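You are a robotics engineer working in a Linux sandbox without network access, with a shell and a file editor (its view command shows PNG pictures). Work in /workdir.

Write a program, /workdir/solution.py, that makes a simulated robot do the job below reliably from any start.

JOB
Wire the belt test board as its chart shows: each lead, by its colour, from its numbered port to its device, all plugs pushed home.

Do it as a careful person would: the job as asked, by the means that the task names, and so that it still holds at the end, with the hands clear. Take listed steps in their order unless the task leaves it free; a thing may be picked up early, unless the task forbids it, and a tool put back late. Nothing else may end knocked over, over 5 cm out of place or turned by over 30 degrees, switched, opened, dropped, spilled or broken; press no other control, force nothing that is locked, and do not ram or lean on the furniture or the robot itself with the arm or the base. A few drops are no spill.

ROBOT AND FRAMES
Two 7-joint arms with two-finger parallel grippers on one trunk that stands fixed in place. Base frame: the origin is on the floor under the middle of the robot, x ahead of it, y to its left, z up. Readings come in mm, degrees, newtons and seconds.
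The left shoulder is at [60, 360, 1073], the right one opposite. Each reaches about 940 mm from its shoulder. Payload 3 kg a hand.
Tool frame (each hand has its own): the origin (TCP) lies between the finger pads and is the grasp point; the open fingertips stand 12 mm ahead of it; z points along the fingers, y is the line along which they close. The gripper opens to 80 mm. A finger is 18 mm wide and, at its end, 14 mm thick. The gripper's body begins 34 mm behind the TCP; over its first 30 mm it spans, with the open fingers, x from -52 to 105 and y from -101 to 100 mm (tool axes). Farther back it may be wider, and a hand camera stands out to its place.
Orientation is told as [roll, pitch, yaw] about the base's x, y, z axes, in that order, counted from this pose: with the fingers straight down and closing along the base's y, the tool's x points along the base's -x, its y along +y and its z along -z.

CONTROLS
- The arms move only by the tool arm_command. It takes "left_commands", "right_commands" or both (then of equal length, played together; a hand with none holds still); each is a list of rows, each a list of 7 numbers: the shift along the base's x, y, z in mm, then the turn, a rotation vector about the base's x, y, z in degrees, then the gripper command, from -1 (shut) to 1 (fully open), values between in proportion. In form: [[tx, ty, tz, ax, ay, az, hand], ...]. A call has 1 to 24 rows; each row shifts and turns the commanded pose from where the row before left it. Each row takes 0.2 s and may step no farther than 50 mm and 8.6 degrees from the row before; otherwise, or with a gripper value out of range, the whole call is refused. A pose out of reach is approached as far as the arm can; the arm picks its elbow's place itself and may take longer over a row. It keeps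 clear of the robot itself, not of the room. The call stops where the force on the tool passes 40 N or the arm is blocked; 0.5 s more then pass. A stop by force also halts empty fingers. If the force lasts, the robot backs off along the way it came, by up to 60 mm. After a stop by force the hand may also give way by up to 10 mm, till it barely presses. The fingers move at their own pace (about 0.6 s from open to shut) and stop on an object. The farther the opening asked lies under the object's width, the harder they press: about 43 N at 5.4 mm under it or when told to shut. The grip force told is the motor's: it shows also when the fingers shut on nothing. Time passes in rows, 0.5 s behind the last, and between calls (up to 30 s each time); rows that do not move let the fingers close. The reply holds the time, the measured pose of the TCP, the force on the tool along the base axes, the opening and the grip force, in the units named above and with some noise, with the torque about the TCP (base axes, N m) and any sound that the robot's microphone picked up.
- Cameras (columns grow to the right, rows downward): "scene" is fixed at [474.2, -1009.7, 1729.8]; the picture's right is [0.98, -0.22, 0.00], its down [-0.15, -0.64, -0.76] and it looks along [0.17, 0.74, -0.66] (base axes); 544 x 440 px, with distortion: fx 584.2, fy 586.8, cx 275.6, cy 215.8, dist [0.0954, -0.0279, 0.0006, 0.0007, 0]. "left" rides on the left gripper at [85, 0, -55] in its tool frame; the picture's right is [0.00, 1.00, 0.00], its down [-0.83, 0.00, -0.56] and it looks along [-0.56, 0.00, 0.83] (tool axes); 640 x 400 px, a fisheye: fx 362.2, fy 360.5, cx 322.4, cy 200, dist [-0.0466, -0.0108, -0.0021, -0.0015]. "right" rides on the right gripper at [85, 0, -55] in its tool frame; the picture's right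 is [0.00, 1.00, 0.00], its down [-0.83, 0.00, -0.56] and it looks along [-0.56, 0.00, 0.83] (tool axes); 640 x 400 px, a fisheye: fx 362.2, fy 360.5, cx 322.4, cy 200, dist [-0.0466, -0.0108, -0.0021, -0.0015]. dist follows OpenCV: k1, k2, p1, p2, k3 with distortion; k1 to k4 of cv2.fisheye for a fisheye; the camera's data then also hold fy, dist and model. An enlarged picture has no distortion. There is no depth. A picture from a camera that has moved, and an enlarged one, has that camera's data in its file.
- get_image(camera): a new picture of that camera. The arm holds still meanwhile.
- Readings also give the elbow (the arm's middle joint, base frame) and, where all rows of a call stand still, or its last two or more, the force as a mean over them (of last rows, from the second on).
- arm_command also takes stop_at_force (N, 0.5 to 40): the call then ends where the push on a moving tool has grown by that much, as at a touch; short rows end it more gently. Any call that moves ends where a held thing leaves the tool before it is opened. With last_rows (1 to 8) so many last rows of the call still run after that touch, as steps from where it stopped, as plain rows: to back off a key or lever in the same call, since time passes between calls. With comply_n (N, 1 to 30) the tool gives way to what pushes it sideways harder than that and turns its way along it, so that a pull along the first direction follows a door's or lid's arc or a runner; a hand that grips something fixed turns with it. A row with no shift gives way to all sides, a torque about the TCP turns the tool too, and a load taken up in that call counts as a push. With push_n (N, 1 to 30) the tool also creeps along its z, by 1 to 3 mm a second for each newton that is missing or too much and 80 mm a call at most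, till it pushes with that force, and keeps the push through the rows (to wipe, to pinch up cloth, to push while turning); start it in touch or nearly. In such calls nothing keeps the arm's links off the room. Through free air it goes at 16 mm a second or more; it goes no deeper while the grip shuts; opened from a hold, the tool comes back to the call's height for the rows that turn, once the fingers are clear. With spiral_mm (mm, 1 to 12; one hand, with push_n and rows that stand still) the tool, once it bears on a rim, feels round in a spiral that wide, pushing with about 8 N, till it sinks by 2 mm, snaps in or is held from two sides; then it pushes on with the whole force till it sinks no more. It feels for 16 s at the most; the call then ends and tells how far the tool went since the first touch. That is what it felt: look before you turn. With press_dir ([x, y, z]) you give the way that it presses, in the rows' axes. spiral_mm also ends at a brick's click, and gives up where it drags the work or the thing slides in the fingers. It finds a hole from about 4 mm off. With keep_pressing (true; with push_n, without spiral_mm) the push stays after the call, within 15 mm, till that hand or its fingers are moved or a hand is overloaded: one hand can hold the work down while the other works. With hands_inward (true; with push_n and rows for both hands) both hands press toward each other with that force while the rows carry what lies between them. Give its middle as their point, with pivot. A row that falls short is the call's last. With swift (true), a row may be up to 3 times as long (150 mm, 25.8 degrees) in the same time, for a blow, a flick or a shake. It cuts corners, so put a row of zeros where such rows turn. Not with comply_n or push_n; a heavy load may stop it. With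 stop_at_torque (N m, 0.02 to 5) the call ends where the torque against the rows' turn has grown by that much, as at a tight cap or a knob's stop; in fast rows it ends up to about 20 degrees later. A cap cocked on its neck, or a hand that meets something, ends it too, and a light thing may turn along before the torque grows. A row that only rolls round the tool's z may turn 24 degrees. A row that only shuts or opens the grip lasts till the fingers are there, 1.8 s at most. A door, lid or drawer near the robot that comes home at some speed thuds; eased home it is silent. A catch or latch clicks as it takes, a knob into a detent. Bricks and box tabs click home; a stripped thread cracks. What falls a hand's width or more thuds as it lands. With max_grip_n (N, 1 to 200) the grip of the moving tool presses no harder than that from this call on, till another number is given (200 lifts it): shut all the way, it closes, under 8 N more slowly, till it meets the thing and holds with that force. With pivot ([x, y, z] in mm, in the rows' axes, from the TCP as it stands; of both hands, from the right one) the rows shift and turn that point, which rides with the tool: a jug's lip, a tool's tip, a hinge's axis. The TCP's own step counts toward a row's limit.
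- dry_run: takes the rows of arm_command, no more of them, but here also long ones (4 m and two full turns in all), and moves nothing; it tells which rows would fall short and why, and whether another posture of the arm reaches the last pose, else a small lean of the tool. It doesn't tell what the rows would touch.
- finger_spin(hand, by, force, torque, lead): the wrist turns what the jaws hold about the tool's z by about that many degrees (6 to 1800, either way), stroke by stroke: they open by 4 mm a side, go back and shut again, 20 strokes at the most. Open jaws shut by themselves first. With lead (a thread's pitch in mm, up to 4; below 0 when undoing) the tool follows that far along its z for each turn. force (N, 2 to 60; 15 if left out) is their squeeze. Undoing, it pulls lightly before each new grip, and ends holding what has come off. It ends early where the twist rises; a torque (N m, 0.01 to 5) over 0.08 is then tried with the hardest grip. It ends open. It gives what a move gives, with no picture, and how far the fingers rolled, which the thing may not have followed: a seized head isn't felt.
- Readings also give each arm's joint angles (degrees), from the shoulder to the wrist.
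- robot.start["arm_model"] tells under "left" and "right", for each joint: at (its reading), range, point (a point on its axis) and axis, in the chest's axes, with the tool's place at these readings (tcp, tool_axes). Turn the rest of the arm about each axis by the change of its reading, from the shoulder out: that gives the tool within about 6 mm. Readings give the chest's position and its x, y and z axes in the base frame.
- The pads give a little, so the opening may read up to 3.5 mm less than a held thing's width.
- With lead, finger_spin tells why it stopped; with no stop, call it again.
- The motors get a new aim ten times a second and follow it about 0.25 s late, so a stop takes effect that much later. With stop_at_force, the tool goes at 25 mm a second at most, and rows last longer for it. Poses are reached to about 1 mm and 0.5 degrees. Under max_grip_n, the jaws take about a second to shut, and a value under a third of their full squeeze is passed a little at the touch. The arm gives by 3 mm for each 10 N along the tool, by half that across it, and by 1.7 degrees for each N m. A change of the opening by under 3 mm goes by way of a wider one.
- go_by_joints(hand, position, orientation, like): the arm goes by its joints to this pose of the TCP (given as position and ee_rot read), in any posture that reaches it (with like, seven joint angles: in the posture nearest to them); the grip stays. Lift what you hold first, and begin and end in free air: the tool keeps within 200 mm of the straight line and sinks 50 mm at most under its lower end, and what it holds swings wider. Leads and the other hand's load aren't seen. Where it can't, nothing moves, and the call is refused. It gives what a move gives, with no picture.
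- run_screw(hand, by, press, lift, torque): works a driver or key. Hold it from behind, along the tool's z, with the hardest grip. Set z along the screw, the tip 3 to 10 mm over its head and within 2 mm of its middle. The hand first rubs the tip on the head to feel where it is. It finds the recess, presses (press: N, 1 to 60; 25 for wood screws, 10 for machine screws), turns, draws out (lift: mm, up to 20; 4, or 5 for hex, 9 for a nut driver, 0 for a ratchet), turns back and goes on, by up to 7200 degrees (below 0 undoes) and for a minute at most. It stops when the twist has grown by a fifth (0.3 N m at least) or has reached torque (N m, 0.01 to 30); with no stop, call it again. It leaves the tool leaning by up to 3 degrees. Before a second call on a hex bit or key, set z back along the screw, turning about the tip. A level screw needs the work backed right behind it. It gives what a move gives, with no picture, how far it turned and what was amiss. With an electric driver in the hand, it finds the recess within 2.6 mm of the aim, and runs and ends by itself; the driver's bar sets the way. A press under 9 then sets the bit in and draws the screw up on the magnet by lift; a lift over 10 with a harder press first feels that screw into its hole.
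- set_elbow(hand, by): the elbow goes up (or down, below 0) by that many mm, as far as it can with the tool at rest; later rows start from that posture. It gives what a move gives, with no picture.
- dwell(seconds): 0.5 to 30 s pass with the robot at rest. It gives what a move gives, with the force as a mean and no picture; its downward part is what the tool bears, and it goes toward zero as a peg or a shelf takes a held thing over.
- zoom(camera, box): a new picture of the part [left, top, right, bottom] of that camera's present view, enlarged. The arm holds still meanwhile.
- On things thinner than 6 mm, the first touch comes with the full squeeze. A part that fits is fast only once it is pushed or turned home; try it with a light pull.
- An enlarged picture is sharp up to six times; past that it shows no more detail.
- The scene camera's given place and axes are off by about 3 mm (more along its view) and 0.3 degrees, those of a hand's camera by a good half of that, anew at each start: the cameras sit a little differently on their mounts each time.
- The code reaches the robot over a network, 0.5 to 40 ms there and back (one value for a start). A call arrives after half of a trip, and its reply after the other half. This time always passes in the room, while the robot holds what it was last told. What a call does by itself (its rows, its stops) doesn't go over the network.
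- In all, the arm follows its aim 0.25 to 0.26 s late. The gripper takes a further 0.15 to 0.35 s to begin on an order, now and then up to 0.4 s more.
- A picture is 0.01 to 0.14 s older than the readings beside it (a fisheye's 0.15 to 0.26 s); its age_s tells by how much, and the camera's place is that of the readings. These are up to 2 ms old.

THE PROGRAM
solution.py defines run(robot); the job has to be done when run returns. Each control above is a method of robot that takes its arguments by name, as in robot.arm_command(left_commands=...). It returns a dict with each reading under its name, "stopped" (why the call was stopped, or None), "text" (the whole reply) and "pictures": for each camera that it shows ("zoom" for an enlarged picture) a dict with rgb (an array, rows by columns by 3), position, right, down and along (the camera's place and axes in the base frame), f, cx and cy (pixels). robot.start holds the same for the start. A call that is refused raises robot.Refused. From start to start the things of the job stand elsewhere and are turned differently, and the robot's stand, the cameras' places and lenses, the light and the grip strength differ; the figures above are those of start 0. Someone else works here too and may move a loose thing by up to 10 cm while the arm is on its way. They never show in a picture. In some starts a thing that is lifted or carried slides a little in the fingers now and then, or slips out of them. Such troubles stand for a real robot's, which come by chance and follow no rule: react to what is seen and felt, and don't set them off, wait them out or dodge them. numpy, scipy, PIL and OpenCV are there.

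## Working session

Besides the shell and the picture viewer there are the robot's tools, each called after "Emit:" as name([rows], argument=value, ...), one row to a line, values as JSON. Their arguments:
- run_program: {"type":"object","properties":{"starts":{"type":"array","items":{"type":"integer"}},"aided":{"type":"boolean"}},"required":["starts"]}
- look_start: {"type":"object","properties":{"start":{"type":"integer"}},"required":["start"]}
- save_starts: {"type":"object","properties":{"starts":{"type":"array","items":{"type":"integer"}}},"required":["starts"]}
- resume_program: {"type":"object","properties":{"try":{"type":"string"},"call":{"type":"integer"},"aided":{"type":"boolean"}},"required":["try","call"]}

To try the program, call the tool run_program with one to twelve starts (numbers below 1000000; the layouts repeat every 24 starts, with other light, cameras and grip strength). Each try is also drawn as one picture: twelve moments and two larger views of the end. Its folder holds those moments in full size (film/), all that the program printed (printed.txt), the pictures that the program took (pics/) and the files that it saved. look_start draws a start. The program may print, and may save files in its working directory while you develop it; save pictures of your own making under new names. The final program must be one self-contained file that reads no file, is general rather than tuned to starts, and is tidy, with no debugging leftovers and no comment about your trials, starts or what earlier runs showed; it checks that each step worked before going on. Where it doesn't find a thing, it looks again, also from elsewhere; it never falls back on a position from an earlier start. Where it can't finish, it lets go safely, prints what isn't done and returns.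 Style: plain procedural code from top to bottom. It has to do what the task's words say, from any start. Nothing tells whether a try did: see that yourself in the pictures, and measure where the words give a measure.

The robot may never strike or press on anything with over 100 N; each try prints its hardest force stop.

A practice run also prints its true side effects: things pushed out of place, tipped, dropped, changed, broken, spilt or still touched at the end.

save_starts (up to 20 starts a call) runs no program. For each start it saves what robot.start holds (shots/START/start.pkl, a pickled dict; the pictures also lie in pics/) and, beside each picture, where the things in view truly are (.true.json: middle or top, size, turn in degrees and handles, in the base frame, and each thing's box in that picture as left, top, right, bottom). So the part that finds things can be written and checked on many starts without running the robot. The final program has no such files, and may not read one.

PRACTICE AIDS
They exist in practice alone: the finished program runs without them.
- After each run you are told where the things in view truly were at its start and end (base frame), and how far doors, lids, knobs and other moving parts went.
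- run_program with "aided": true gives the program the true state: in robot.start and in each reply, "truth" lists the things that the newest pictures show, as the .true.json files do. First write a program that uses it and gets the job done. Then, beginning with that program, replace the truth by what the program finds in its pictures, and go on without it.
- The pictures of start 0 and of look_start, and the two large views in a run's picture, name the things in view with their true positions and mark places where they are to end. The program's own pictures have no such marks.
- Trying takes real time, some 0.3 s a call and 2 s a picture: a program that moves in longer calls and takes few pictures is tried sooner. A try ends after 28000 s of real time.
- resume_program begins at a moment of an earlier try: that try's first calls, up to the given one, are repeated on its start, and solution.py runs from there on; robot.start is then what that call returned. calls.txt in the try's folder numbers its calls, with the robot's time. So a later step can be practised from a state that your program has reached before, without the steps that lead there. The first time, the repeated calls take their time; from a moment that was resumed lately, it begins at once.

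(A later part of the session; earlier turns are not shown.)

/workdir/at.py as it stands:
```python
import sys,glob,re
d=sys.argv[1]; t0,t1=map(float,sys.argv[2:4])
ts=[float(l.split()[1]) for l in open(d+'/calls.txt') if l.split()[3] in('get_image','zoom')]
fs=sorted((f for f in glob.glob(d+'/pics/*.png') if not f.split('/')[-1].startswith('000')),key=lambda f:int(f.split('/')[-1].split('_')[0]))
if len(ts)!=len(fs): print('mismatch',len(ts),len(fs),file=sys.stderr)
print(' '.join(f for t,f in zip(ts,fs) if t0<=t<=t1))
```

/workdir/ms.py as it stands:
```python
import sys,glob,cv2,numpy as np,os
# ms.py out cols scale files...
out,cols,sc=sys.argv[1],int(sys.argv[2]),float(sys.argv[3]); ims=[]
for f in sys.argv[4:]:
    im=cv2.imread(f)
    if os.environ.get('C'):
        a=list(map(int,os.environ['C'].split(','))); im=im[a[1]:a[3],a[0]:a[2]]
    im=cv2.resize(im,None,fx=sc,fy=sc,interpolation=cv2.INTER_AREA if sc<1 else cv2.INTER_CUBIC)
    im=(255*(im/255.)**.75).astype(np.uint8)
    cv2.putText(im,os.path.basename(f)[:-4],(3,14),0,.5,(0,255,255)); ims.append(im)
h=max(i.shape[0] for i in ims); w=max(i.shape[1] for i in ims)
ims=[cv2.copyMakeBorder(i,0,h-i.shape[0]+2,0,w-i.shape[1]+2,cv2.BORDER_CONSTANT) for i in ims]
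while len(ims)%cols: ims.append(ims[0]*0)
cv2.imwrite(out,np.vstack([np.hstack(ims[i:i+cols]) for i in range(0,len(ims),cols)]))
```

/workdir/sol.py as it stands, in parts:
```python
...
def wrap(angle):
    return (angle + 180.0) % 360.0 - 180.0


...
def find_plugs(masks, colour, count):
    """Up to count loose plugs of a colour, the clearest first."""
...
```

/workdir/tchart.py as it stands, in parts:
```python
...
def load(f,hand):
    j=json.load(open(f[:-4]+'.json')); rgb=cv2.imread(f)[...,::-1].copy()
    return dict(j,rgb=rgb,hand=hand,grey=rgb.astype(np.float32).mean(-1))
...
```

View /workdir/v/a.png

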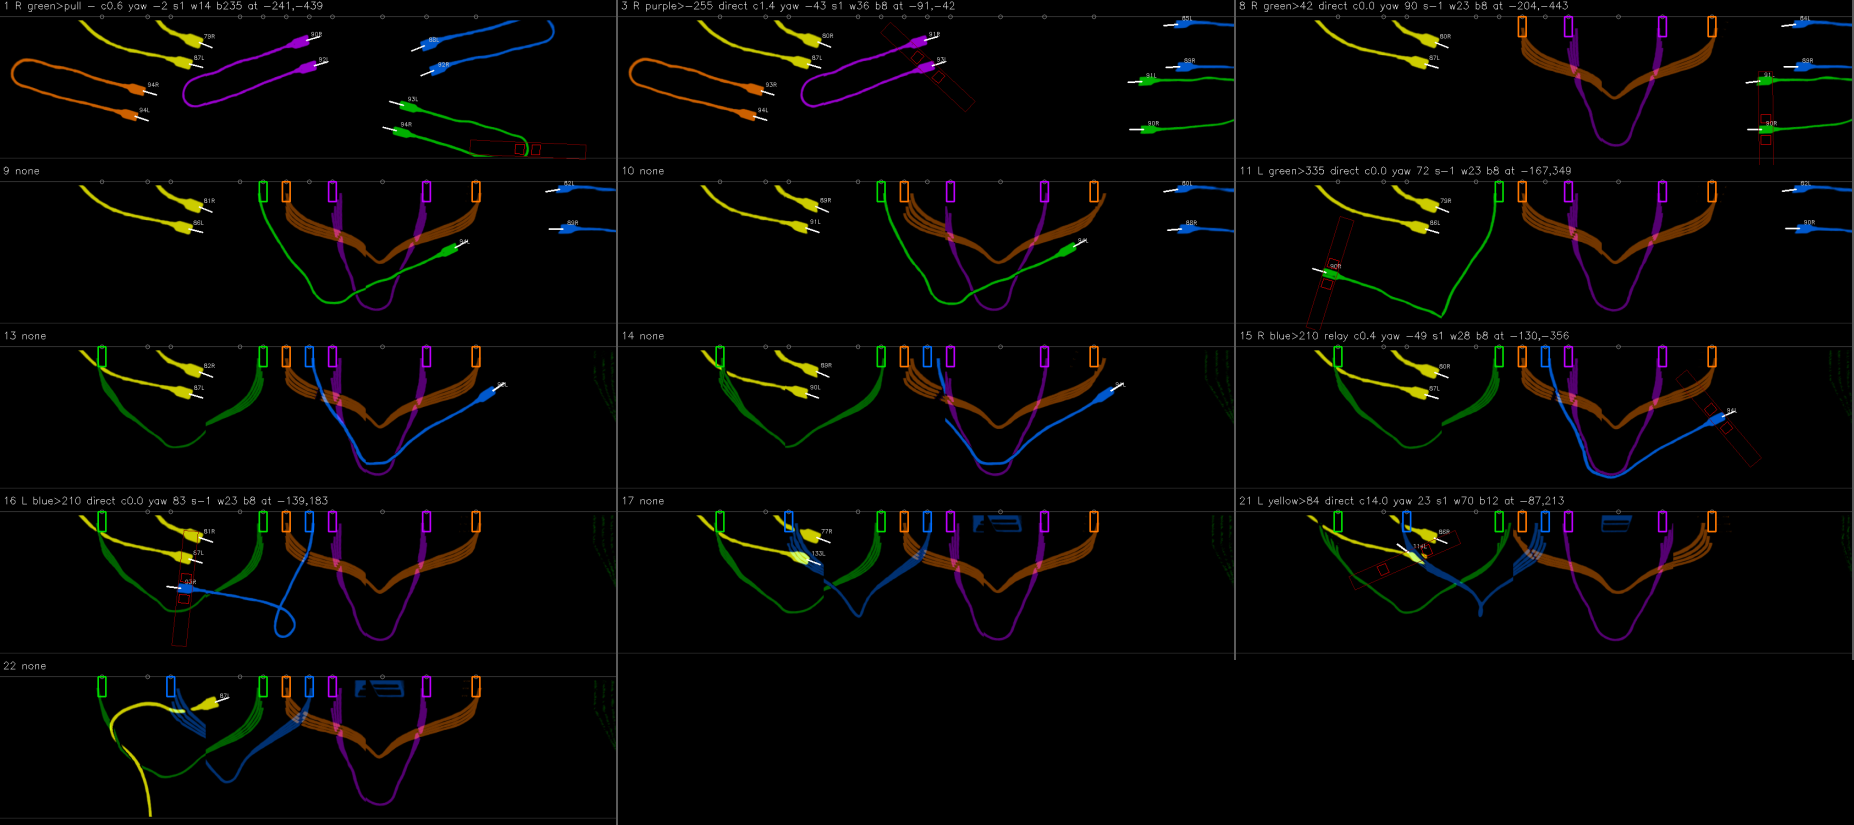

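View /workdir/v/b.png

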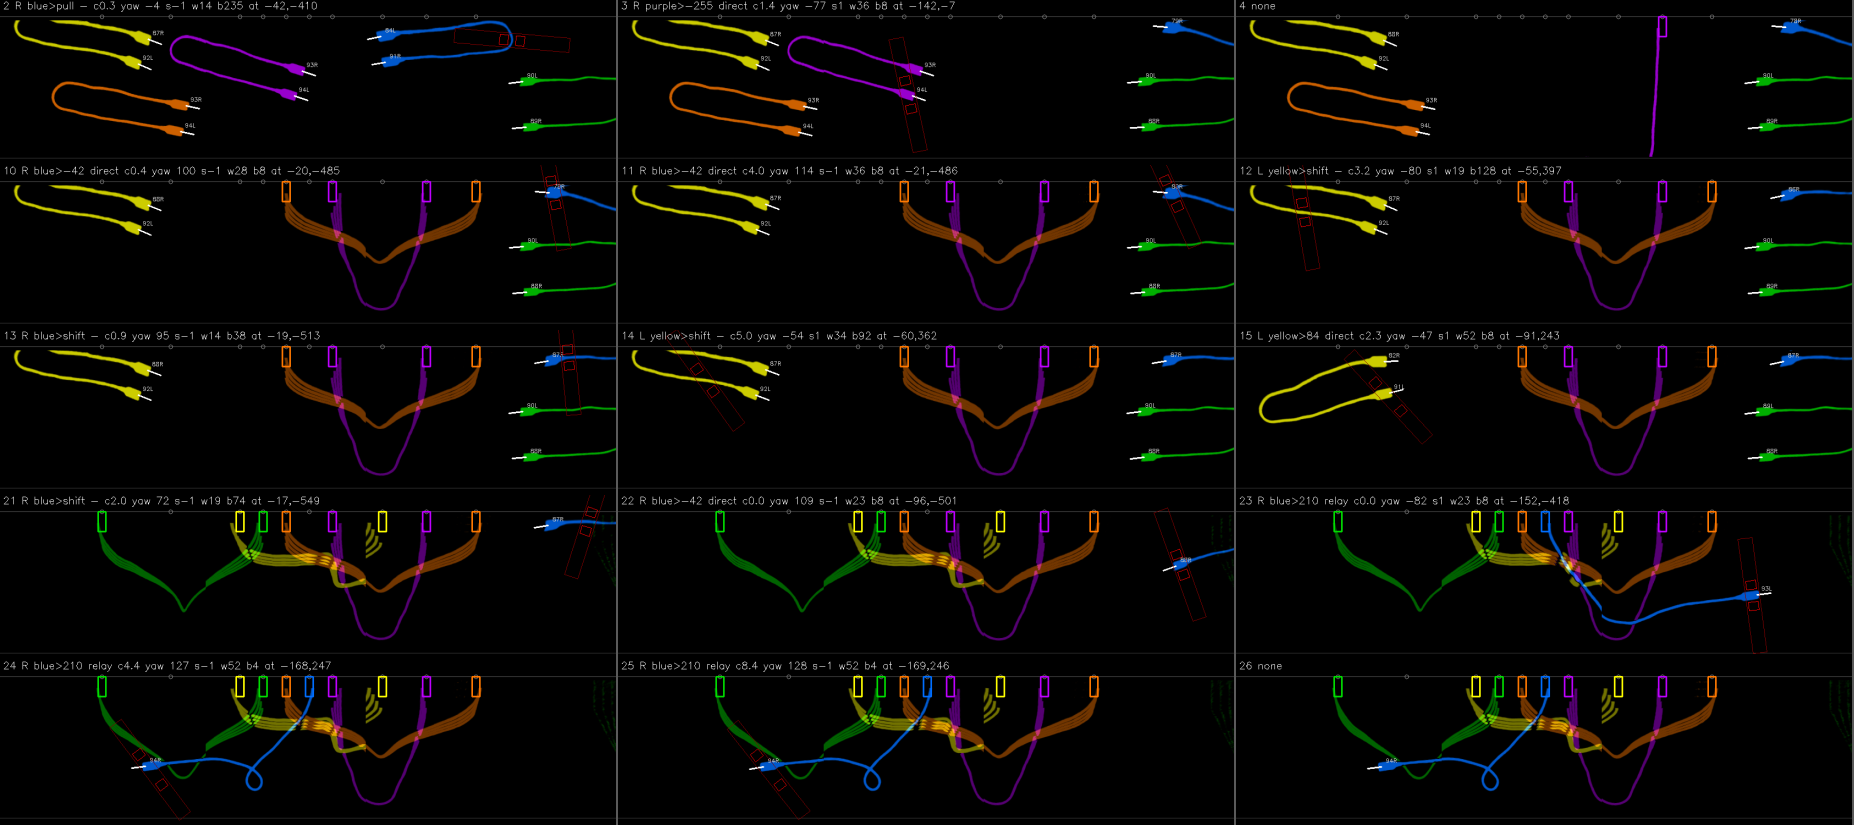

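```bash
cd /workdir; cat > tl.py <<'E'
import sys,glob,re,pickle,numpy as np
sys.path.insert(0,'/workdir'); import sol as S
for run in sys.argv[1:]:
    rows=[]; rel=[]
    for d in sorted(glob.glob(f'runs/{run}_start*')):
        n=0; pend=None
        for l in open(d+'/log.txt'):
            w=l.split()
            if l.startswith('plan'):
                n=int(w[1])
                if pend:
                    st,m=pickle.load(open(f'{d}/plan{n:02d}.pkl','rb')); masks={c:v.astype('f')/255 for c,v in m.items()}
                    if len(st['plugged'][pend[1]])==1:
                        p=S.find_plugs(masks,pend[1],1)
                        if pend[0]=='tow':
                            sock=st['plugged'][pend[1]][0]; sd=np.sign(pend[2]-sock)
                            rows.append((pend[1][0]+pend[3],d.split('start')[1],n,*( (p[0].place[0],sd*(p[0].place[1]-pend[2]),sd*p[0].yaw) if p else (np.nan,)*3)))
                        else: rel.append((pend[1][0],d.split('start')[1],n,*((p[0].place[0]-pend[2][0],p[0].place[1]-pend[2][1],S.wrap(p[0].yaw-pend[2][3])) if p else (np.nan,)*3),pend[2][3]))
                    pend=None
                g=re.search(r' ([LR]) (\w+)>',l)
                if g: col=g.group(2); kind=''
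            if l.startswith('anew'): col=w[1]; kind='a'
            if l.startswith('tow'): pend=['tow',col,float(w[1]),kind]
            if l.startswith('outside'): pend[3]+='o'
            if l.startswith('spot (') : pend=['spot',col,[float(v) for v in re.findall(r'-?\d+\.\d*',l.replace('float64',''))]]
    print(run,'tows',len(rows))
    for k in sorted({r[0] for r in rows}):
        print(' ',k,' '.join('off' if np.isnan(r[3]) else '%d,%d,%d'%r[3:] for r in rows if r[0]==k))
    a=np.array([r[3:] for r in rows if len(r[0])==1]); print('  off',np.isnan(a[:,0]).sum(),'of',len(a),'mean',np.nanmean(a,0).round(),'sd',np.nanstd(a,0).round())
    for k in sorted({(r[0],r[-1]>0) for r in rel}):
        print('  relay',k,' '.join('off' if np.isnan(r[3]) else '%d,%d,%d'%r[3:6] for r in rel if (r[0],r[-1]>0)==k))
E
python3 tl.py 024 025; python3 ms.py v/a.png 2 1.0 $(python3 at.py runs/025_start36 55 66 | tr ' ' '\n' | grep left | tail -1) runs/025_start36/pics/000_scene.png
```

```text
024 tows 48
  b -146,9,74 -151,10,71 -177,20,79 -160,15,77 -154,25,73 -143,12,74 -143,21,85 -163,-5,77
  g -145,25,76 -159,-15,79 -161,-5,79 -139,-8,71 -133,37,90 -154,-4,80 -188,-21,84
  ga -158,-4,77
  o -172,27,82 -207,12,89 -131,8,74 -162,25,82 -126,40,79 -170,-21,90 -176,2,84 off -137,-30,42 -165,8,79
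  oa -209,-38,87
  p -191,30,90 -167,-17,101 -156,-58,41 -173,7,77 -139,4,90 -227,36,93 off -153,41,76 -177,18,85 -146,-34,47
  pa -144,30,82
  y -122,7,68 -186,35,85 -150,20,79 -146,34,76 -135,23,71 -147,21,76 -154,6,63 -152,49,84 -154,35,79 -165,25,82
  off 2 of 45 mean [-159.   11.   78.] sd [21. 23. 12.]
  relay ('b', True) 3,-8,17 0,5,26 5,0,15 5,-5,14 4,0,10 -1,-15,20 2,0,20
  relay ('g', True) -3,3,12 3,-1,14 4,-4,15 3,1,10 2,-4,14 -1,1,12
  relay ('o', False) -1,0,-6 -3,15,-15 2,1,-2 -1,3,-4 5,5,-20 0,-9,-15
  relay ('o', True) -1,9,-15 2,2,-2 11,26,-28 24,35,-34
  relay ('p', False) 0,0,-7
  relay ('y', False) 2,4,-28 -4,2,-6 -1,2,-13
  relay ('y', True) -3,2,-12 1,4,-9 1,5,-22 -2,1,-9 0,3,-9
025 tows 77
  b -143,0,71 -155,4,80 -140,20,76 -150,16,73 -129,37,76 -80,-6,55 -153,4,77 -156,12,71 -147,15,79
  ba -79,17,61 -127,22,64
  bo -142,40,68 -151,44,82 -140,38,69
  g -133,-34,71 -144,-39,69 -149,-18,71 -140,0,76 -97,-23,71 -161,-14,80 -119,-21,63 -134,-26,66 -92,2,66 -140,12,66
  ga -150,-7,76 -165,-24,73 -154,-6,74
  go -169,8,85
  o -157,31,80 -148,2,81 off off off -179,5,82 -157,13,80 -172,19,82 off -171,19,82 -140,32,74 -129,18,74
  oao -174,47,81 -236,-45,90 -159,28,71 -102,-2,73
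  p -135,34,79 -89,-20,44 -185,-23,93 -152,38,76 -150,49,85 -142,-41,47 off -174,18,82 off off -152,7,71 -184,27,69
  pao -157,-12,79 -165,-14,60 -199,42,90
  y -150,0,71 -157,17,77 -163,-12,64 off -172,14,76 -94,-30,-113 -137,16,73 -126,23,69 -163,-18,66 off off
  ya -150,-15,55 -107,-14,92 -105,5,108
  yao -103,11,64 -67,-51,47 off -154,20,77
  off 10 of 54 mean [-145.    4.   69.] sd [24. 22. 29.]
  relay ('b', True) -2,3,9 0,2,26 2,-4,22 2,-33,8 3,4,12 4,-19,20 -1,-2,4 -3,-16,22 -2,0,9 0,0,28 0,0,4 -2,2,6 0,6,17
  relay ('g', True) 1,0,17 -1,-6,12 4,-4,14 3,3,14 1,-2,12 1,-8,14 -1,3,14 1,2,-32
  relay ('o', False) -1,-3,-6 4,0,-18 -3,-1,-9 -1,-1,-4 -3,-1,-6 -2,1,-4 -1,17,-10
  relay ('o', True) 6,17,-31
  relay ('p', False) 2,-4,-14
  relay ('y', False) -1,3,-21 -5,2,-7 0,-12,2
  relay ('y', True) -1,6,-14 0,5,-9 0,1,-27 2,4,-20 0,6,-19 1,2,-19 2,5,-20
```

View /workdir/v/a.png

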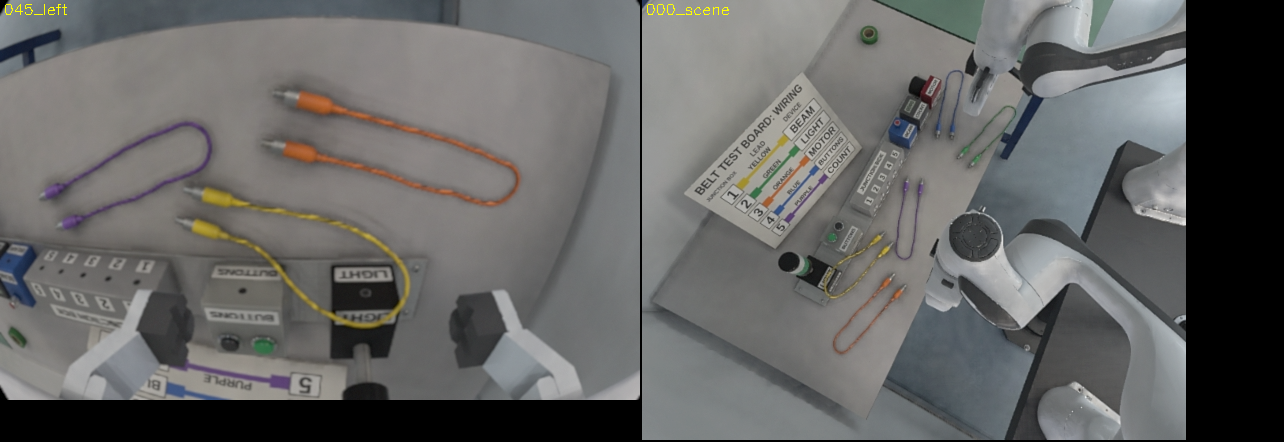

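```bash
cd /workdir; cat ex/tow1.py exp.sh tr.py
```

```text
NT=30
import json
def true_plugs(job, colour):
    out = job.robot.get_image(camera="scene"); t = out.get('truth')
    t = t.get('things', t) if isinstance(t, dict) else t
    if isinstance(t, dict): t = [x for v in t.values() for x in (v.get('things', []) if isinstance(v, dict) else v)]
    P = {}
    for x in t:
        if x['name'].startswith(colour): P[(x['name'], tuple(x['centre']))] = 1
    return [(n.split()[1], to_board(job, c).round().tolist()) for n, c in P]

def trials(job, masks, plugs, grasp, *a):
    hand, colour = grasp.hand, grasp.plug.colour
    rng = np.random.default_rng(int(abs(job.origin[1] * 1000 + grasp.place[0] * 77)))
    DEBUG("chirality", hand, grasp.plug.side, round(job.origin[1]))
    for n in range(NT):
        side = grasp.plug.side if rng.random() < 0.7 else -grasp.plug.side
        centre = (-100 if hand == "right" else 100)
        S = float(rng.choice([300, 360, 420])); socket = centre - side * 170
        psi = -side * float(rng.choice([0, 35, 65])); lam = float(rng.choice([10, 30, 45])); k = float(rng.choice([0.6, 0.8, 1.0]))
        xb = float(rng.choice([-170, -130])); xm = float(rng.choice([-190, -140])); step = float(rng.choice([12, 22])); Z = float(rng.choice([500, 540]))
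        def at(x, s, z, yaw): return np.array([x, socket + side * s, z]) + 60 * heading(yaw)
        while not within_reach(job, hand, at(-190, S + 45, Z + 10, psi), psi, lam) and abs(socket) < 420: socket += 20 * SIDE[hand]
        if abs(socket) >= 420: continue
        now, (y0, _, _) = pose(job, hand)
        ok = move(job, hand, [(at_height([min(now[0], -100), now[1]], 110), y0, LEAN), (at(-190, S + 20, Z, psi), psi, lam)], step=22.0, rest=3)
        top = (pose(job, hand)[0] - at(-190, S + 20, Z, psi)).round().tolist()
        b0 = true_plugs(job, colour) if n % 3 == 0 else None
        ok &= move(job, hand, [(at(xb, S - 20, 455, psi), psi, lam), (at(xm, 0.25 * S, 455 - k * (0.75 * S - 20), psi), psi * 0.8, (lam + LEAN) / 2),
                               (ready_place(socket), 0.0, LEAN), (np.array([-42.0, socket, 64]), 0.0, LEAN)], step=step, rest=4)
        with open('trials.txt', 'a') as f:
            print(json.dumps(dict(n=n, ok=bool(ok), gap=gap(job, hand), hand=hand, chir=int(grasp.plug.side), side=int(side), socket=socket, S=S, psi=abs(psi), lam=lam, k=k, xb=xb, xm=xm, step=step, Z=Z, top=top, b0=b0, end=true_plugs(job, colour))), file=f)
        if gap(job, hand) < 8: break
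    raise GiveUp("done")
bring = trials
#!/bin/bash
# exp.sh file.py : solution.py = sol.py + experiment
cd /workdir; ./build.sh; (echo "import sys; sys.path.insert(0,'/workdir')"; cat sol.py; echo; cat $1; cat <<EOF

import dbg
_run0 = run
def run(robot): return _run0(dbg.Spy(robot))
EOF
) > solution.py
import sys,glob,json,numpy as np
rows=[]
for f in sorted(glob.glob('runs/%s_start*/trials.txt'%sys.argv[1])):
    for l in open(f):
        r=json.loads(l); r['st']=f.split('start')[1].split('/')[0]
        P=[p for n,p in r['end'] if n=='plug']; A=np.array([-40,r['socket'],58])
        B=max(P,key=lambda p:np.linalg.norm(p-A)) if P else None
        r['B']=B if B is not None and np.linalg.norm(B-A)>30 else None
        rows.append(r)
for r in rows:
    if not r['ok'] or r['gap']<12: continue
    B=r['B']; s=r['side']
    r['span']=None if B is None else s*(B[1]-r['socket']); r['on']=B is not None and B[2]>0
good=[r for r in rows if 'on' in r]
print(len(rows),len(good),sum(r['on'] for r in good))
for r in good: r['nat']=r['side']==r['chir']
for key in sys.argv[2].split(','):
    for v in sorted({r[key] for r in good}):
        g=[r for r in good if r[key]==v]; on=[r for r in g if r['on']]
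        print(key,v,'n',len(g),'off',len(g)-len(on),'span-S %.0f+-%.0f'%(np.mean([r['span']-r['S'] for r in on]),np.std([r['span']-r['S'] for r in on])),'x %.0f+-%.0f'%(np.mean([r['B'][0] for r in on]),np.std([r['B'][0] for r in on])))
```

```bash
cd /workdir && ls && cp -r src src_v5 2>/dev/null; wc -l src/* && cat build.sh mk.sh exp.sh && cat src/a_base.py
```

```text
L.sh
__pycache__
at.py
build.sh
dbg.py
dev.py
ed.py
ex
exp.sh
lay.py
lg.py
m1.py
m2.py
m3.py
m4.py
m5.py
mk.sh
mont.py
ms.py
multi.py
pics
pl.py
runs
sheet.py
shots
sol.py
solution.py
src
src_v1
src_v2
src_v3
src_v4
start0
t1.py
t2.py
t3.py
t4.py
t5.py
t6.py
t7.py
t8.py
t9.py
tchart.py
tfit.py
tl.py
tr.py
v
  274 src/a_base.py
   66 src/b_board.py
  180 src/c_calib.py
  223 src/d_survey.py
  373 src/e_plan.py
  259 src/f_handle.py
   94 src/g_run.py
 1469 total
#!/bin/bash
cd /workdir; cat src/*.py > sol.py
#!/bin/bash
# mk.sh [resume.pkl [step]]
cd /workdir; ./build.sh; (echo "import sys; sys.path.insert(0,'/workdir')"; cat sol.py; cat <<EOF


import dbg, pickle, traceback
_run = run
RESUME = "$1"
MOST_TURNS = ${TURNS:-28}
def run(robot):
    try:
        return run2(robot)
    except Exception as e:
        DEBUG("CRASH", traceback.format_exc())
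        print("CRASH", repr(e)[:100])
def run2(robot):
    robot = dbg.Spy(robot)
    if not RESUME:
        return _run(robot)
    job = new_job(robot)
    state = pickle.load(open('/workdir/' + RESUME, 'rb'))[0]
    state.pop('reading', None)
    vars(job).update(state)
    ${2:-pass}
    try:
        wire(job)
    except GiveUp as e:
        print(e)
    for hand in HANDS:
        let_go(job, hand); park(job, hand)
    DEBUG("end", job.reading["t"])
EOF
) > solution.py
#!/bin/bash
# exp.sh file.py : solution.py = sol.py + experiment
cd /workdir; ./build.sh; (echo "import sys; sys.path.insert(0,'/workdir')"; cat sol.py; echo; cat $1; cat <<EOF

import dbg
_run0 = run
def run(robot): return _run0(dbg.Spy(robot))
EOF
) > solution.py
"""Wires the belt test board as its chart shows.

The program finds the board, calibrates the hand cameras on its sockets and reads the chart.
From then on it works in the board frame: origin on the bench under the middle port, x into the
board, y to the left, z up. Lengths are in mm, angles in degrees.
"""
from itertools import product
from types import SimpleNamespace as Record

import cv2
import numpy as np
from scipy import ndimage, optimize
from scipy.spatial.transform import Rotation

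HANDS = ("left", "right")
SIDE = {"left": 1, "right": -1}
OTHER = {"left": "right", "right": "left"}
SHOULDER = np.array([60.0, 360.0, 1073.0])
ARM_LENGTH = 706.0
WRIST_RANGE = (-195.0, 112.0)
POSTURE = (0.0, 7.0, 5.0, 121.0, 0.0, 54.0)
SETTLE = 5

# The leads' colours, as hue and saturation.
SHADES = {"orange": (21, 0.76), "yellow": (51, 0.77), "green": (135, 0.58), "blue": (221, 0.69),
          "purple": (266, 0.50)}
COLOURS = tuple(SHADES)

# The board.
PORTS = 5
PORT_PITCH = 42.0
SOCKET_Z = 52.0
HOLE_RADIUS = 4.4
LABEL_Z = (12.5, 32.5)
FACE_STEP = 0.5
BOX_HEIGHT = 90.0
BENCH_DEPTH = 254
BENCH_SIDE = 600
HAND_ROOM = {1: 585.0, -1: 840.0}

# A plug, by distance from its middle toward its tip.
PLUG_RADIUS = 7.5
PLUG_TIP = 25.5
PIN_LENGTH = 11.0
PLUG_OUTLINE = ((3.7, 7.5), (-21.5, 7.5), (-25.5, 4.9), (-25.6, 4.1), (-35.5, 3.0))
CABLE_RADIUS = 2.2
HALF_LEAD = 235.0
SEATED_X = PIN_LENGTH - PLUG_TIP

# Handling.
GRIP_BACK = 8.0
LEAN = 10.0
GRASP_Z = 14.0
LOOK_Z = 115.0
CARRY_Z = 88.0
DRAG_Z = 32.0
TOW_X = -95.0
TOW_Z = 495.0
TOW_LEAN = 40.0
REST_X = -155.0
PUSH_FORCE = 20.0
SNAG_FORCE = 4.0
HOME_WITHIN = 1.2
PULL_LANES = {-55.0: 100.0, -145.0: 30.0}
SURVEY_SHIFTS = (0.0, 70.0, -70.0, 130.0, -130.0)
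RELAY_COST = 5.0
FAIR_GRASP = 6.0
WORST_GRASP = 9.0
NO_WAY = 1000.0
MOST_TURNS = 45


from dbg import DEBUG


class GiveUp(Exception):
    """The job can't go on."""


# ---------------------------------------------------------------- geometry

def unit(v):
    return v / np.linalg.norm(v, axis=-1, keepdims=True)


def wrap(angle):
    return (angle + 180.0) % 360.0 - 180.0


def heading(yaw):
    """The level unit vector at that angle."""
    a = np.radians(yaw)
    return np.stack([np.cos(a), np.sin(a), np.zeros_like(a)], -1)


def direction(vectors):
    """The angle in which vectors point, seen from above."""
    return np.degrees(np.arctan2(vectors[..., 1], vectors[..., 0]))


def at_height(place, z):
    return np.array([place[0], place[1], z], float)


def turn_z(yaw):
    return Rotation.from_euler("z", yaw, degrees=True).as_matrix()


def tool_axes(yaw, lean, roll=0.0):
    """The tool's axes as columns. The hand faces along yaw, leans back by lean and to its right by roll."""
    turn = Rotation.from_euler("yxz", [-lean, roll, yaw], degrees=True)
    return turn.as_matrix() @ np.diag([-1.0, 1.0, -1.0])


def project(pic, points):
    """Pixels of points in a hand camera's picture."""
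    q = (np.asarray(points, float) - pic.position) @ pic.axes.T
    if pic.dist is None:
        scale = 1.0 / np.maximum(q[..., 2], 1e-3)
    else:
        r = np.hypot(q[..., 0], q[..., 1]) + 1e-9
        t = np.arctan2(r, q[..., 2])
        scale = t * np.polyval([*pic.dist[::-1], 1.0], np.minimum(t, 1.1) ** 2) / r
    return q[..., :2] * scale[..., None] * pic.focal + pic.centre


def rays(pic, pixels):
    """Unit lines of sight through pixels."""
    xy = (np.asarray(pixels, float) - pic.centre) / pic.focal
    r = np.linalg.norm(xy, axis=-1, keepdims=True) + 1e-9
    t = np.arctan(r)
    if pic.dist is not None:
        for _ in range(20):
            t = r / np.polyval([*pic.dist[::-1], 1.0], np.minimum(t, 1.1) ** 2)
    return np.concatenate([xy / r * np.sin(t), np.cos(t)], -1) @ pic.axes


def sample(image, pixels):
    """The image's values at a 2D array of pixels; zero outside it."""
    uv = np.clip(pixels, -9999, 9999).astype(np.float32)
    return cv2.remap(image, uv[..., 0], uv[..., 1], cv2.INTER_LINEAR)


def face_points(ys, zs):
    """A grid of points on the board's front plane, a row for each z."""
    y, z = np.meshgrid(ys, zs)
    return np.stack([np.zeros_like(y), y, z], -1)


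def likeness(a, b):
    """The correlation of two arrays."""
    a, b = a - a.mean(), b - b.mean()
    return float((a * b).sum() / (np.linalg.norm(a) * np.linalg.norm(b) + 1e-9))


# ---------------------------------------------------------------- arms and cameras

def new_job(robot):
    """All that the program knows. Until the board is found, its frame is the base frame."""
    return Record(robot=robot, reading=robot.start, origin=np.zeros(3), board_yaw=0.0, wiring=None,
                  grip={hand: 1.0 for hand in HANDS}, mount={hand: np.zeros(6) for hand in HANDS}, white={},
                  plugged={colour: [] for colour in COLOURS}, pulls={colour: 0 for colour in COLOURS},
                  bends={colour: 1 for colour in COLOURS}, misses=[], laid=[])


def to_board(job, point):
    return (np.asarray(point, float) - job.origin) @ turn_z(job.board_yaw)


def bearing(job, hand, place):
    """The direction of a place from the hand's shoulder, and its level distance."""
    away = (place - to_board(job, SHOULDER * [1, SIDE[hand], 1]))[..., :2]
    return direction(away), np.linalg.norm(away, axis=-1)


def pose(job, hand):
    """The hand's place and its (yaw, lean, roll); the yaw is counted on past half a turn with the wrist."""
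    place = to_board(job, job.reading[hand + "_position"])
    turn = Rotation.from_euler("xyz", job.reading[hand + "_ee_rot"], degrees=True)
    pitch, roll, yaw = turn.as_euler("yxz", degrees=True)
    wound = SIDE[hand] * job.reading[hand + "_joint angles"][6] + bearing(job, hand, place)[0]
    return place, np.array([wound + wrap(yaw - job.board_yaw - wound), -pitch, roll])


def force(job, hand):
    return np.array(job.reading[hand + "_force"]) @ turn_z(job.board_yaw)


def gap(job, hand):
    return job.reading[hand + "_finger_gap"]


def play(job, hand, steps, **options):
    """Plays steps (shift and turn, board axes). Returns whether they ran to their end."""
    to_base = turn_z(job.board_yaw)
    rows = [[*map(float, to_base @ s[:3]), *map(float, to_base @ s[3:]), job.grip[hand]]
            for s in np.asarray(steps, float)]
    for first in range(0, len(rows), 24):
        aim = job.reading[hand + "_position"] + np.sum(rows[first:first + 24], 0)[:3]
        job.reading = job.robot.arm_command(**{hand + "_commands": rows[first:first + 24]}, **options)
        if job.reading["stopped"] or np.linalg.norm(job.reading[hand + "_position"] - aim) > 25:
            DEBUG("short", short=job.reading)
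            return False
    return True


def steps_through(job, hand, waypoints, step):
    """Steps from the hand's pose through waypoints (place, yaw, lean and perhaps roll)."""
    place, angles = pose(job, hand)
    steps = []
    for target, *attitude in waypoints:
        shift, turn = target - place, np.array([*attitude, 0.0][:3]) - angles
        count = int(max(1, np.ceil(np.linalg.norm(shift) / step),
                        np.ceil(np.abs(turn).sum() / min(8.0, 3.0 + step / 7))))
        for i in range(count):
            change = tool_axes(*(angles + turn * (i + 1) / count)) @ tool_axes(*(angles + turn * i / count)).T
            steps.append([*(shift / count), *Rotation.from_matrix(change).as_rotvec(degrees=True)])
        place, angles = place + shift, angles + turn
    return steps


def move(job, hand, waypoints, step=45.0, rest=0, **options):
    """Goes through waypoints, then stands still for rest rows. Returns whether it got there."""
    ran = play(job, hand, steps_through(job, hand, waypoints, step) + [np.zeros(6)] * rest, **options)
    return ran and np.linalg.norm(pose(job, hand)[0] - waypoints[-1][0]) < 12


def trim(job, hand, place, yaw, lean, roll=0.0, within=0.35):
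    """Takes out what a move has left of its error."""
    for _ in range(4):
        now, angles = pose(job, hand)
        if np.linalg.norm(place - now) < within and np.abs(angles - [yaw, lean, roll]).max() < 0.35:
            break
        if not move(job, hand, [(place, yaw, lean, roll)], step=10.0):
            return False
    return True


def unwind(job, hand):
    """Puts the arm back into its ordinary posture where the shoulder has drifted, which swings the elbow out."""
    joints = job.reading[hand + "_joint angles"]
    if abs(joints[2]) > 55:
        try:
            job.reading = job.robot.go_by_joints(hand=hand, position=list(job.reading[hand + "_position"]),
                                                 orientation=list(job.reading[hand + "_ee_rot"]),
                                                 like=[*POSTURE, joints[6]])
            DEBUG("unwind", hand, joints, job.reading[hand + "_joint angles"], job.reading["stopped"])
        except job.robot.Refused as refusal:
            print("The arm keeps its posture:", refusal)


def placed(job, shot, mount):
    """A picture from the robot with its camera in the board frame, corrected by mount."""
    axes = np.array([shot["right"], shot["down"], shot["along"]], float) @ turn_z(job.board_yaw)
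    return Record(rgb=shot["rgb"], grey=shot.get("grey"), position=to_board(job, shot["position"]) + mount[:3] @ axes,
                  axes=Rotation.from_rotvec(mount[3:], degrees=True).as_matrix() @ axes,
                  focal=np.array([shot["f"], shot.get("fy", shot["f"])]),
                  centre=np.array([shot["cx"], shot["cy"]]),
                  dist=shot["dist"] if shot.get("model") == "fisheye" else None)


def shoot(job, hand, box=None):
    """A new picture as the robot gives it, enlarged if a box is named."""
    if box is None:
        shot = job.robot.get_image(camera=hand)["pictures"][hand]
    else:
        shot = job.robot.zoom(camera=hand, box=[int(b) for b in box])["pictures"]["zoom"]
    return dict(shot, hand=hand, grey=shot["rgb"].astype(np.float32).mean(-1))


def look(job, hand, box=None):
    return placed(job, shoot(job, hand, box), job.mount[hand])
```

```bash
cd /workdir && cat src/b_board.py src/c_calib.py
```

```text
# ---------------------------------------------------------------- finding the board

def dark_spots(grey):
    """Middles of small, round, solid dark spots."""
    smooth = cv2.GaussianBlur(grey, (0, 0), 0.8)
    around = cv2.morphologyEx(smooth, cv2.MORPH_CLOSE, np.ones((21, 21), np.uint8))
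    count, labels, stats, middles = cv2.connectedComponentsWithStats((smooth < 0.62 * around).astype(np.uint8))
    width, height, area = stats[:, 2], stats[:, 3], stats[:, 4]
    good = (area >= 8) & (area < 420) & (area > 0.6 * width * height)
    good &= np.maximum(width, height) < 2.5 * np.minimum(width, height)
    return middles[good]


def find_ports(pic):
    """The middle port's place and the board's yaw, from the row of holes over number labels."""
    spots = dark_spots(pic.grey)
    lines = rays(pic, spots)
    level = lines / np.maximum(-lines[:, 2:], 1e-3)
    offsets = (PORTS // 2 - np.arange(PORTS)) * PORT_PITCH
    grid = face_points(np.arange(-100.0, 101), np.arange(-42.0, 14))
    aside = np.abs(grid[..., 1, None] - offsets).min(-1)
    height = grid[..., 2] + SOCKET_Z
    pattern = 0.5 * ((aside < 10) & (height > LABEL_Z[0]) & (height < LABEL_Z[1]))
    pattern -= np.hypot(aside, grid[..., 2]) < HOLE_RADIUS
    best, best_score = None, 0.45
    for first in level:
        for last in level:
            span = first - last
            if span[1] <= 1.5 * abs(span[0]):
                continue
            drop = np.ptp(offsets) / np.linalg.norm(span)
            if not 40 < drop < 450:
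                continue
            middle = pic.position + drop * (first + last) / 2
            holes = project(pic, middle + offsets[:, None] * unit(span))
            if np.linalg.norm(holes[:, None] - spots, axis=-1).min(1).max() > 2.0:
                continue
            yaw = np.degrees(np.arctan2(-span[0], span[1]))
            score = likeness(pattern, sample(pic.grey, project(pic, middle + grid @ turn_z(yaw).T)))
            if score > best_score:
                best, best_score = (middle, yaw), score
    return best


def locate_board(job):
    """Looks for the junction box from one place after another and takes up the board frame."""
    for hand, place, lean in (("left", (600, 30, 950), 25), ("right", (600, -30, 950), 25),
                              ("left", (600, 160, 980), 25), ("right", (600, -160, 980), 25),
                              ("left", (520, 60, 1020), 20), ("right", (520, -60, 1020), 20)):
        move(job, hand, [(np.array(place, float), 0.0, lean)], rest=2)
        found = find_ports(look(job, hand))
        if found:
            job.origin, job.board_yaw = found[0] - [0, 0, SOCKET_Z], found[1]
            return hand
        park(job, hand)
    raise GiveUp("the junction box wasn't found")


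def park(job, hand):
    """Takes the hand up and out of the other one's way."""
    rest = to_board(job, [480.0, 380.0 * SIDE[hand], 1000.0])
    place, (yaw, lean, _) = pose(job, hand)
    if np.linalg.norm(place - rest) > 30:
        move(job, hand, [(at_height(place, max(place[2], rest[2] - 110)), yaw, lean), (rest, 0.0, 0.0)])


# ---------------------------------------------------------------- sockets and calibration

def find_holes(pic, ys, zs):
    """Socket holes in a part of the board's front plane, as (y, z, pixels to the mm)."""
    pixels = project(pic, face_points(ys, zs))
    face = np.log(sample(pic.grey, pixels) + 6.0)
    r = np.hypot(*np.mgrid[-14:15, -14:15]) * FACE_STEP
    ring = np.exp(-((r - HOLE_RADIUS - 0.7) / 0.7) ** 2)
    disc = np.exp(-((r - HOLE_RADIUS + 1.3) / 0.9) ** 2)
    score = cv2.filter2D(face, -1, ring / ring.sum() - disc / disc.sum())
    sharpness = np.minimum(*(np.linalg.norm(np.gradient(pixels, axis=a), axis=-1) for a in (0, 1))) / FACE_STEP
    peaks = (score == ndimage.maximum_filter(score, 31)) & (score > 0.15) & (sharpness > 0.6)
    peaks &= ((pixels > 12) & (pixels < np.array(pic.grey.shape[::-1]) - 12)).all(-1)
    holes = []
    for i, j in np.argwhere(peaks[14:-14, 14:-14]) + 14:
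        patch = face[i - 14:i + 15, j - 14:j + 15][r < HOLE_RADIUS + 1.2]
        if likeness(patch, patch[::-1]) > 0.8:
            dy, dz = (FACE_STEP * (a - c) / (2 * (a - 2 * b + c))
                      for a, b, c in (score[i, j - 1:j + 2], score[i - 1:i + 2, j]))
            holes.append((ys[j] + dy, zs[i] + dz, sharpness[i, j]))
    return holes


def adjust(job, shots):
    """Fits the board frame, the sockets and the cameras' mounts to all holes seen in the shots."""
    seen = []
    for index, shot in enumerate(shots):
        pic = placed(job, shot, job.mount[shot["hand"]])
        for y, z, sharpness in find_holes(pic, np.arange(-480.0, 480, FACE_STEP),
                                          SOCKET_Z + np.arange(-14.0, 14, FACE_STEP)):
            seen.append((y, index, project(pic, [0.0, y, z]), sharpness))
    seen.sort(key=lambda sight: sight[0])
    if len(seen) < 4 * PORTS:
        raise GiveUp("the sockets weren't seen well enough")
    which = np.cumsum(np.diff([sight[0] for sight in seen], prepend=seen[0][0]) > 6)
    guess = ndimage.median([sight[0] for sight in seen], which, np.unique(which))
    ports = np.round(guess / PORT_PITCH) * PORT_PITCH
    is_port = (np.abs(guess) < PORTS / 2 * PORT_PITCH) & (np.abs(guess - ports) < 6)

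    def misses(x):
        ys = np.where(is_port, ports, guess + x[16:])
        points = face_points(ys, [SOCKET_Z])[0] @ turn_z(x[15]).T + x[12:15]
        pics = [placed(job, shot, x[:6] if shot["hand"] == "left" else x[6:12]) for shot in shots]
        pixels = [project(pics[index], points[k]) - pixel for (_, index, pixel, _), k in zip(seen, which)]
        return np.concatenate([np.ravel(pixels) / 0.35, x[:12] / np.tile(np.repeat([1.5, 0.2], 3), 2), x[12:] / 30])

    x = optimize.least_squares(misses, np.zeros(16 + len(guess)), loss="soft_l1", f_scale=2.0).x
    job.mount = {"left": x[:6], "right": x[6:12]}
    job.origin = job.origin + turn_z(job.board_yaw) @ x[12:15]
    job.board_yaw += x[15]
    job.sockets = []
    for k, y in enumerate(np.where(is_port, ports, guess + x[16:])):
        sights = sorted((sight for sight, own in zip(seen, which) if own == k), key=lambda sight: -sight[3])
        grid = face_points(y - np.arange(-44.0, 44), np.arange(LABEL_Z[1] + 2, LABEL_Z[0] - 2, -1))
        pics = [placed(job, shots[sight[1]], job.mount[shots[sight[1]]["hand"]]) for sight in sights[:2]]
        job.sockets.append(Record(y=y, is_port=is_port[k], labels=[sample(p.grey, project(p, grid)) for p in pics]))


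def bench_colour(pic):
    """The colour in which the camera shows the bare bench."""
    x, y = np.meshgrid(np.arange(-150.0, -30, 3), pic.position[1] + np.arange(-90.0, 90, 3))
    colour = np.median(sample(pic.rgb, project(pic, np.stack([x, y, 0 * x], -1))), axis=(0, 1))
    return (colour / colour.mean()).astype(np.float32)


def hue_masks(pic, white):
    """For each lead colour, how well the pixels show it, from 0 to 1."""
    hue, saturation, value = cv2.split(cv2.cvtColor(pic.rgb.astype(np.float32) / white, cv2.COLOR_RGB2HSV))
    lit = np.clip((value - 10) / 8, 0, 1)
    return {colour: lit * np.clip((17 - np.abs(wrap(hue - own))) / 4, 0, 1)
            * np.clip((saturation / full - 0.35) / 0.4, 0, 1) for colour, (own, full) in SHADES.items()}


# ---------------------------------------------------------------- the chart

def colour_bars(mask):
    """The left and right ends of the longest level bars in a mask."""
    _, labels, stats, _ = cv2.connectedComponentsWithStats((mask > 0.5).astype(np.uint8))
    bars = []
    for label in 1 + np.argsort(-stats[1:, 2])[:3]:
        rows, columns = np.nonzero(labels == label)
        if np.ptp(columns) > 50:
            line = np.polyfit(columns, rows, 1)
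            if abs(line[0]) < 0.6 and np.ptp(rows - np.polyval(line, columns)) < np.ptp(columns) / 4:
                bars.append(np.array([[x, np.polyval(line, x)] for x in (columns.min(), columns.max())]))
    return bars


def lettering(cell):
    """The part of a chart's cell that its lettering fills, without the frame."""
    ink = (cell < 0.72 * np.percentile(cell, 80)).astype(np.uint8)
    _, _, stats, middles = cv2.connectedComponentsWithStats(ink)
    left, top, width, height, area = stats.T
    letters = (height > 0.22 * len(cell)) & (height < 0.68 * len(cell)) & (area > 0.22 * width * height)
    letters &= (width > 3) & (np.abs(middles[:, 1] - len(cell) / 2) < 0.15 * len(cell))
    if not letters.any():
        return None
    return cell[top[letters].min() - 2:(top + height)[letters].max() + 2,
                max(left[letters].min() - 2, 0):(left + width)[letters].max() + 2]


def chart_rows(pic, white):
    """For each colour, the lettering to the left and to the right of its bar on the chart."""
    upright = Record(rgb=pic.rgb[::-1, ::-1])
    grey = np.ascontiguousarray(pic.grey[::-1, ::-1])
    masks = hue_masks(upright, white)
    layout = np.array([[x, 60.0 * row] for row in range(len(COLOURS)) for x in (0.0, 240.0)])
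    for bars in product(*(colour_bars(masks[colour]) for colour in COLOURS)):
        order = np.argsort([bar[:, 1].mean() for bar in bars])
        ends = np.concatenate([bars[k] for k in order])
        warp = cv2.findHomography(layout, ends)[0]
        if warp is None or np.abs(cv2.perspectiveTransform(layout[None], warp)[0] - ends).max() > 4:
            continue
        rows = {}
        for row, k in enumerate(order):
            cells = [np.stack(np.meshgrid(np.arange(*span), 60.0 * row + np.arange(-28, 28)), -1)
                     for span in ((-64.0, -8), (246.0, 398))]
            rows[COLOURS[k]] = [lettering(sample(grey, cv2.perspectiveTransform(cell, warp))) for cell in cells]
        return rows
    return None


def label_match(text, socket):
    """How well lettering from the chart fits the label under a socket."""
    best = 0.0
    if text is None:
        return best
    for height, stretch in product(range(11, 19), np.geomspace(0.8, 1.25, 9)):
        width = int(round(height * stretch * text.shape[1] / text.shape[0]))
        scaled = cv2.resize(text, (width, height), interpolation=cv2.INTER_AREA)
        for label in socket.labels:
            first = (label.shape[1] - width) // 2 - 3
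            if first >= 0:
                fits = cv2.matchTemplate(label[:, first:first + width + 6], scaled, cv2.TM_CCOEFF_NORMED)
                best = max(best, fits.max())
    return best


def match_chart(job, rows):
    """Each colour's port and device, or None where the labels don't clearly answer to the chart.

    One hidden entry in a column is the socket that the others leave over."""
    wiring = {colour: [] for colour in COLOURS}
    for column, is_port in enumerate((True, False)):
        sockets = [socket for socket in job.sockets if socket.is_port == is_port]
        if len(sockets) < len(COLOURS):
            return None
        scores = np.array([[label_match(rows[colour][column], socket) for socket in sockets] for colour in COLOURS])
        order = optimize.linear_sum_assignment(-scores)[1]
        clear = scores[range(len(COLOURS)), order] >= np.maximum(scores.max(1), 0.6)
        if clear.sum() < len(COLOURS) - (len(sockets) == len(COLOURS)):
            return None
        for colour, k in zip(COLOURS, order):
            wiring[colour].append(sockets[k].y)
        DEBUG("chart scores", scores.max(1).round(2), np.sort(scores, 1)[:, -2].round(2))
    return wiring


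def study_board(job):
    """Calibrates on the sockets and reads the chart, from further places while anything is unclear."""
    shots, charts = [], []
    for shift, rise in ((0, 0), (-50, 25), (60, 50)):
        for hand in HANDS:
            side = SIDE[hand]
            park(job, OTHER[hand])
            for x, y, z, yaw, lean in ((-95, 280, 160, 0, 28), (-100, 330, 115, -15, 15), (-85, 200, 115, -35, 10),
                                       (-85, 130, 115, 35, 10), (-80, 40, 115, 0, 20), (-140, 70, 190, 0, 20)):
                move(job, hand, [(np.array([x, side * (y + shift), z + rise], float), side * yaw, lean)], rest=SETTLE)
                shots.append(shoot(job, hand))
            job.white[hand] = bench_colour(placed(job, shots[-1], job.mount[hand]))
            move(job, hand, [(np.array([-95.0, side * (30 + 1.6 * shift), 370 + 1.5 * rise]), 0.0, 28.0)], rest=2)
            charts.append(chart_rows(look(job, hand, (120, 0, 520, 400)), job.white[hand]))
        adjust(job, shots)
        for rows in filter(None, charts):
            job.wiring = match_chart(job, rows)
            if job.wiring:
                return
    raise GiveUp("the chart couldn't be matched to the board's labels")
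```

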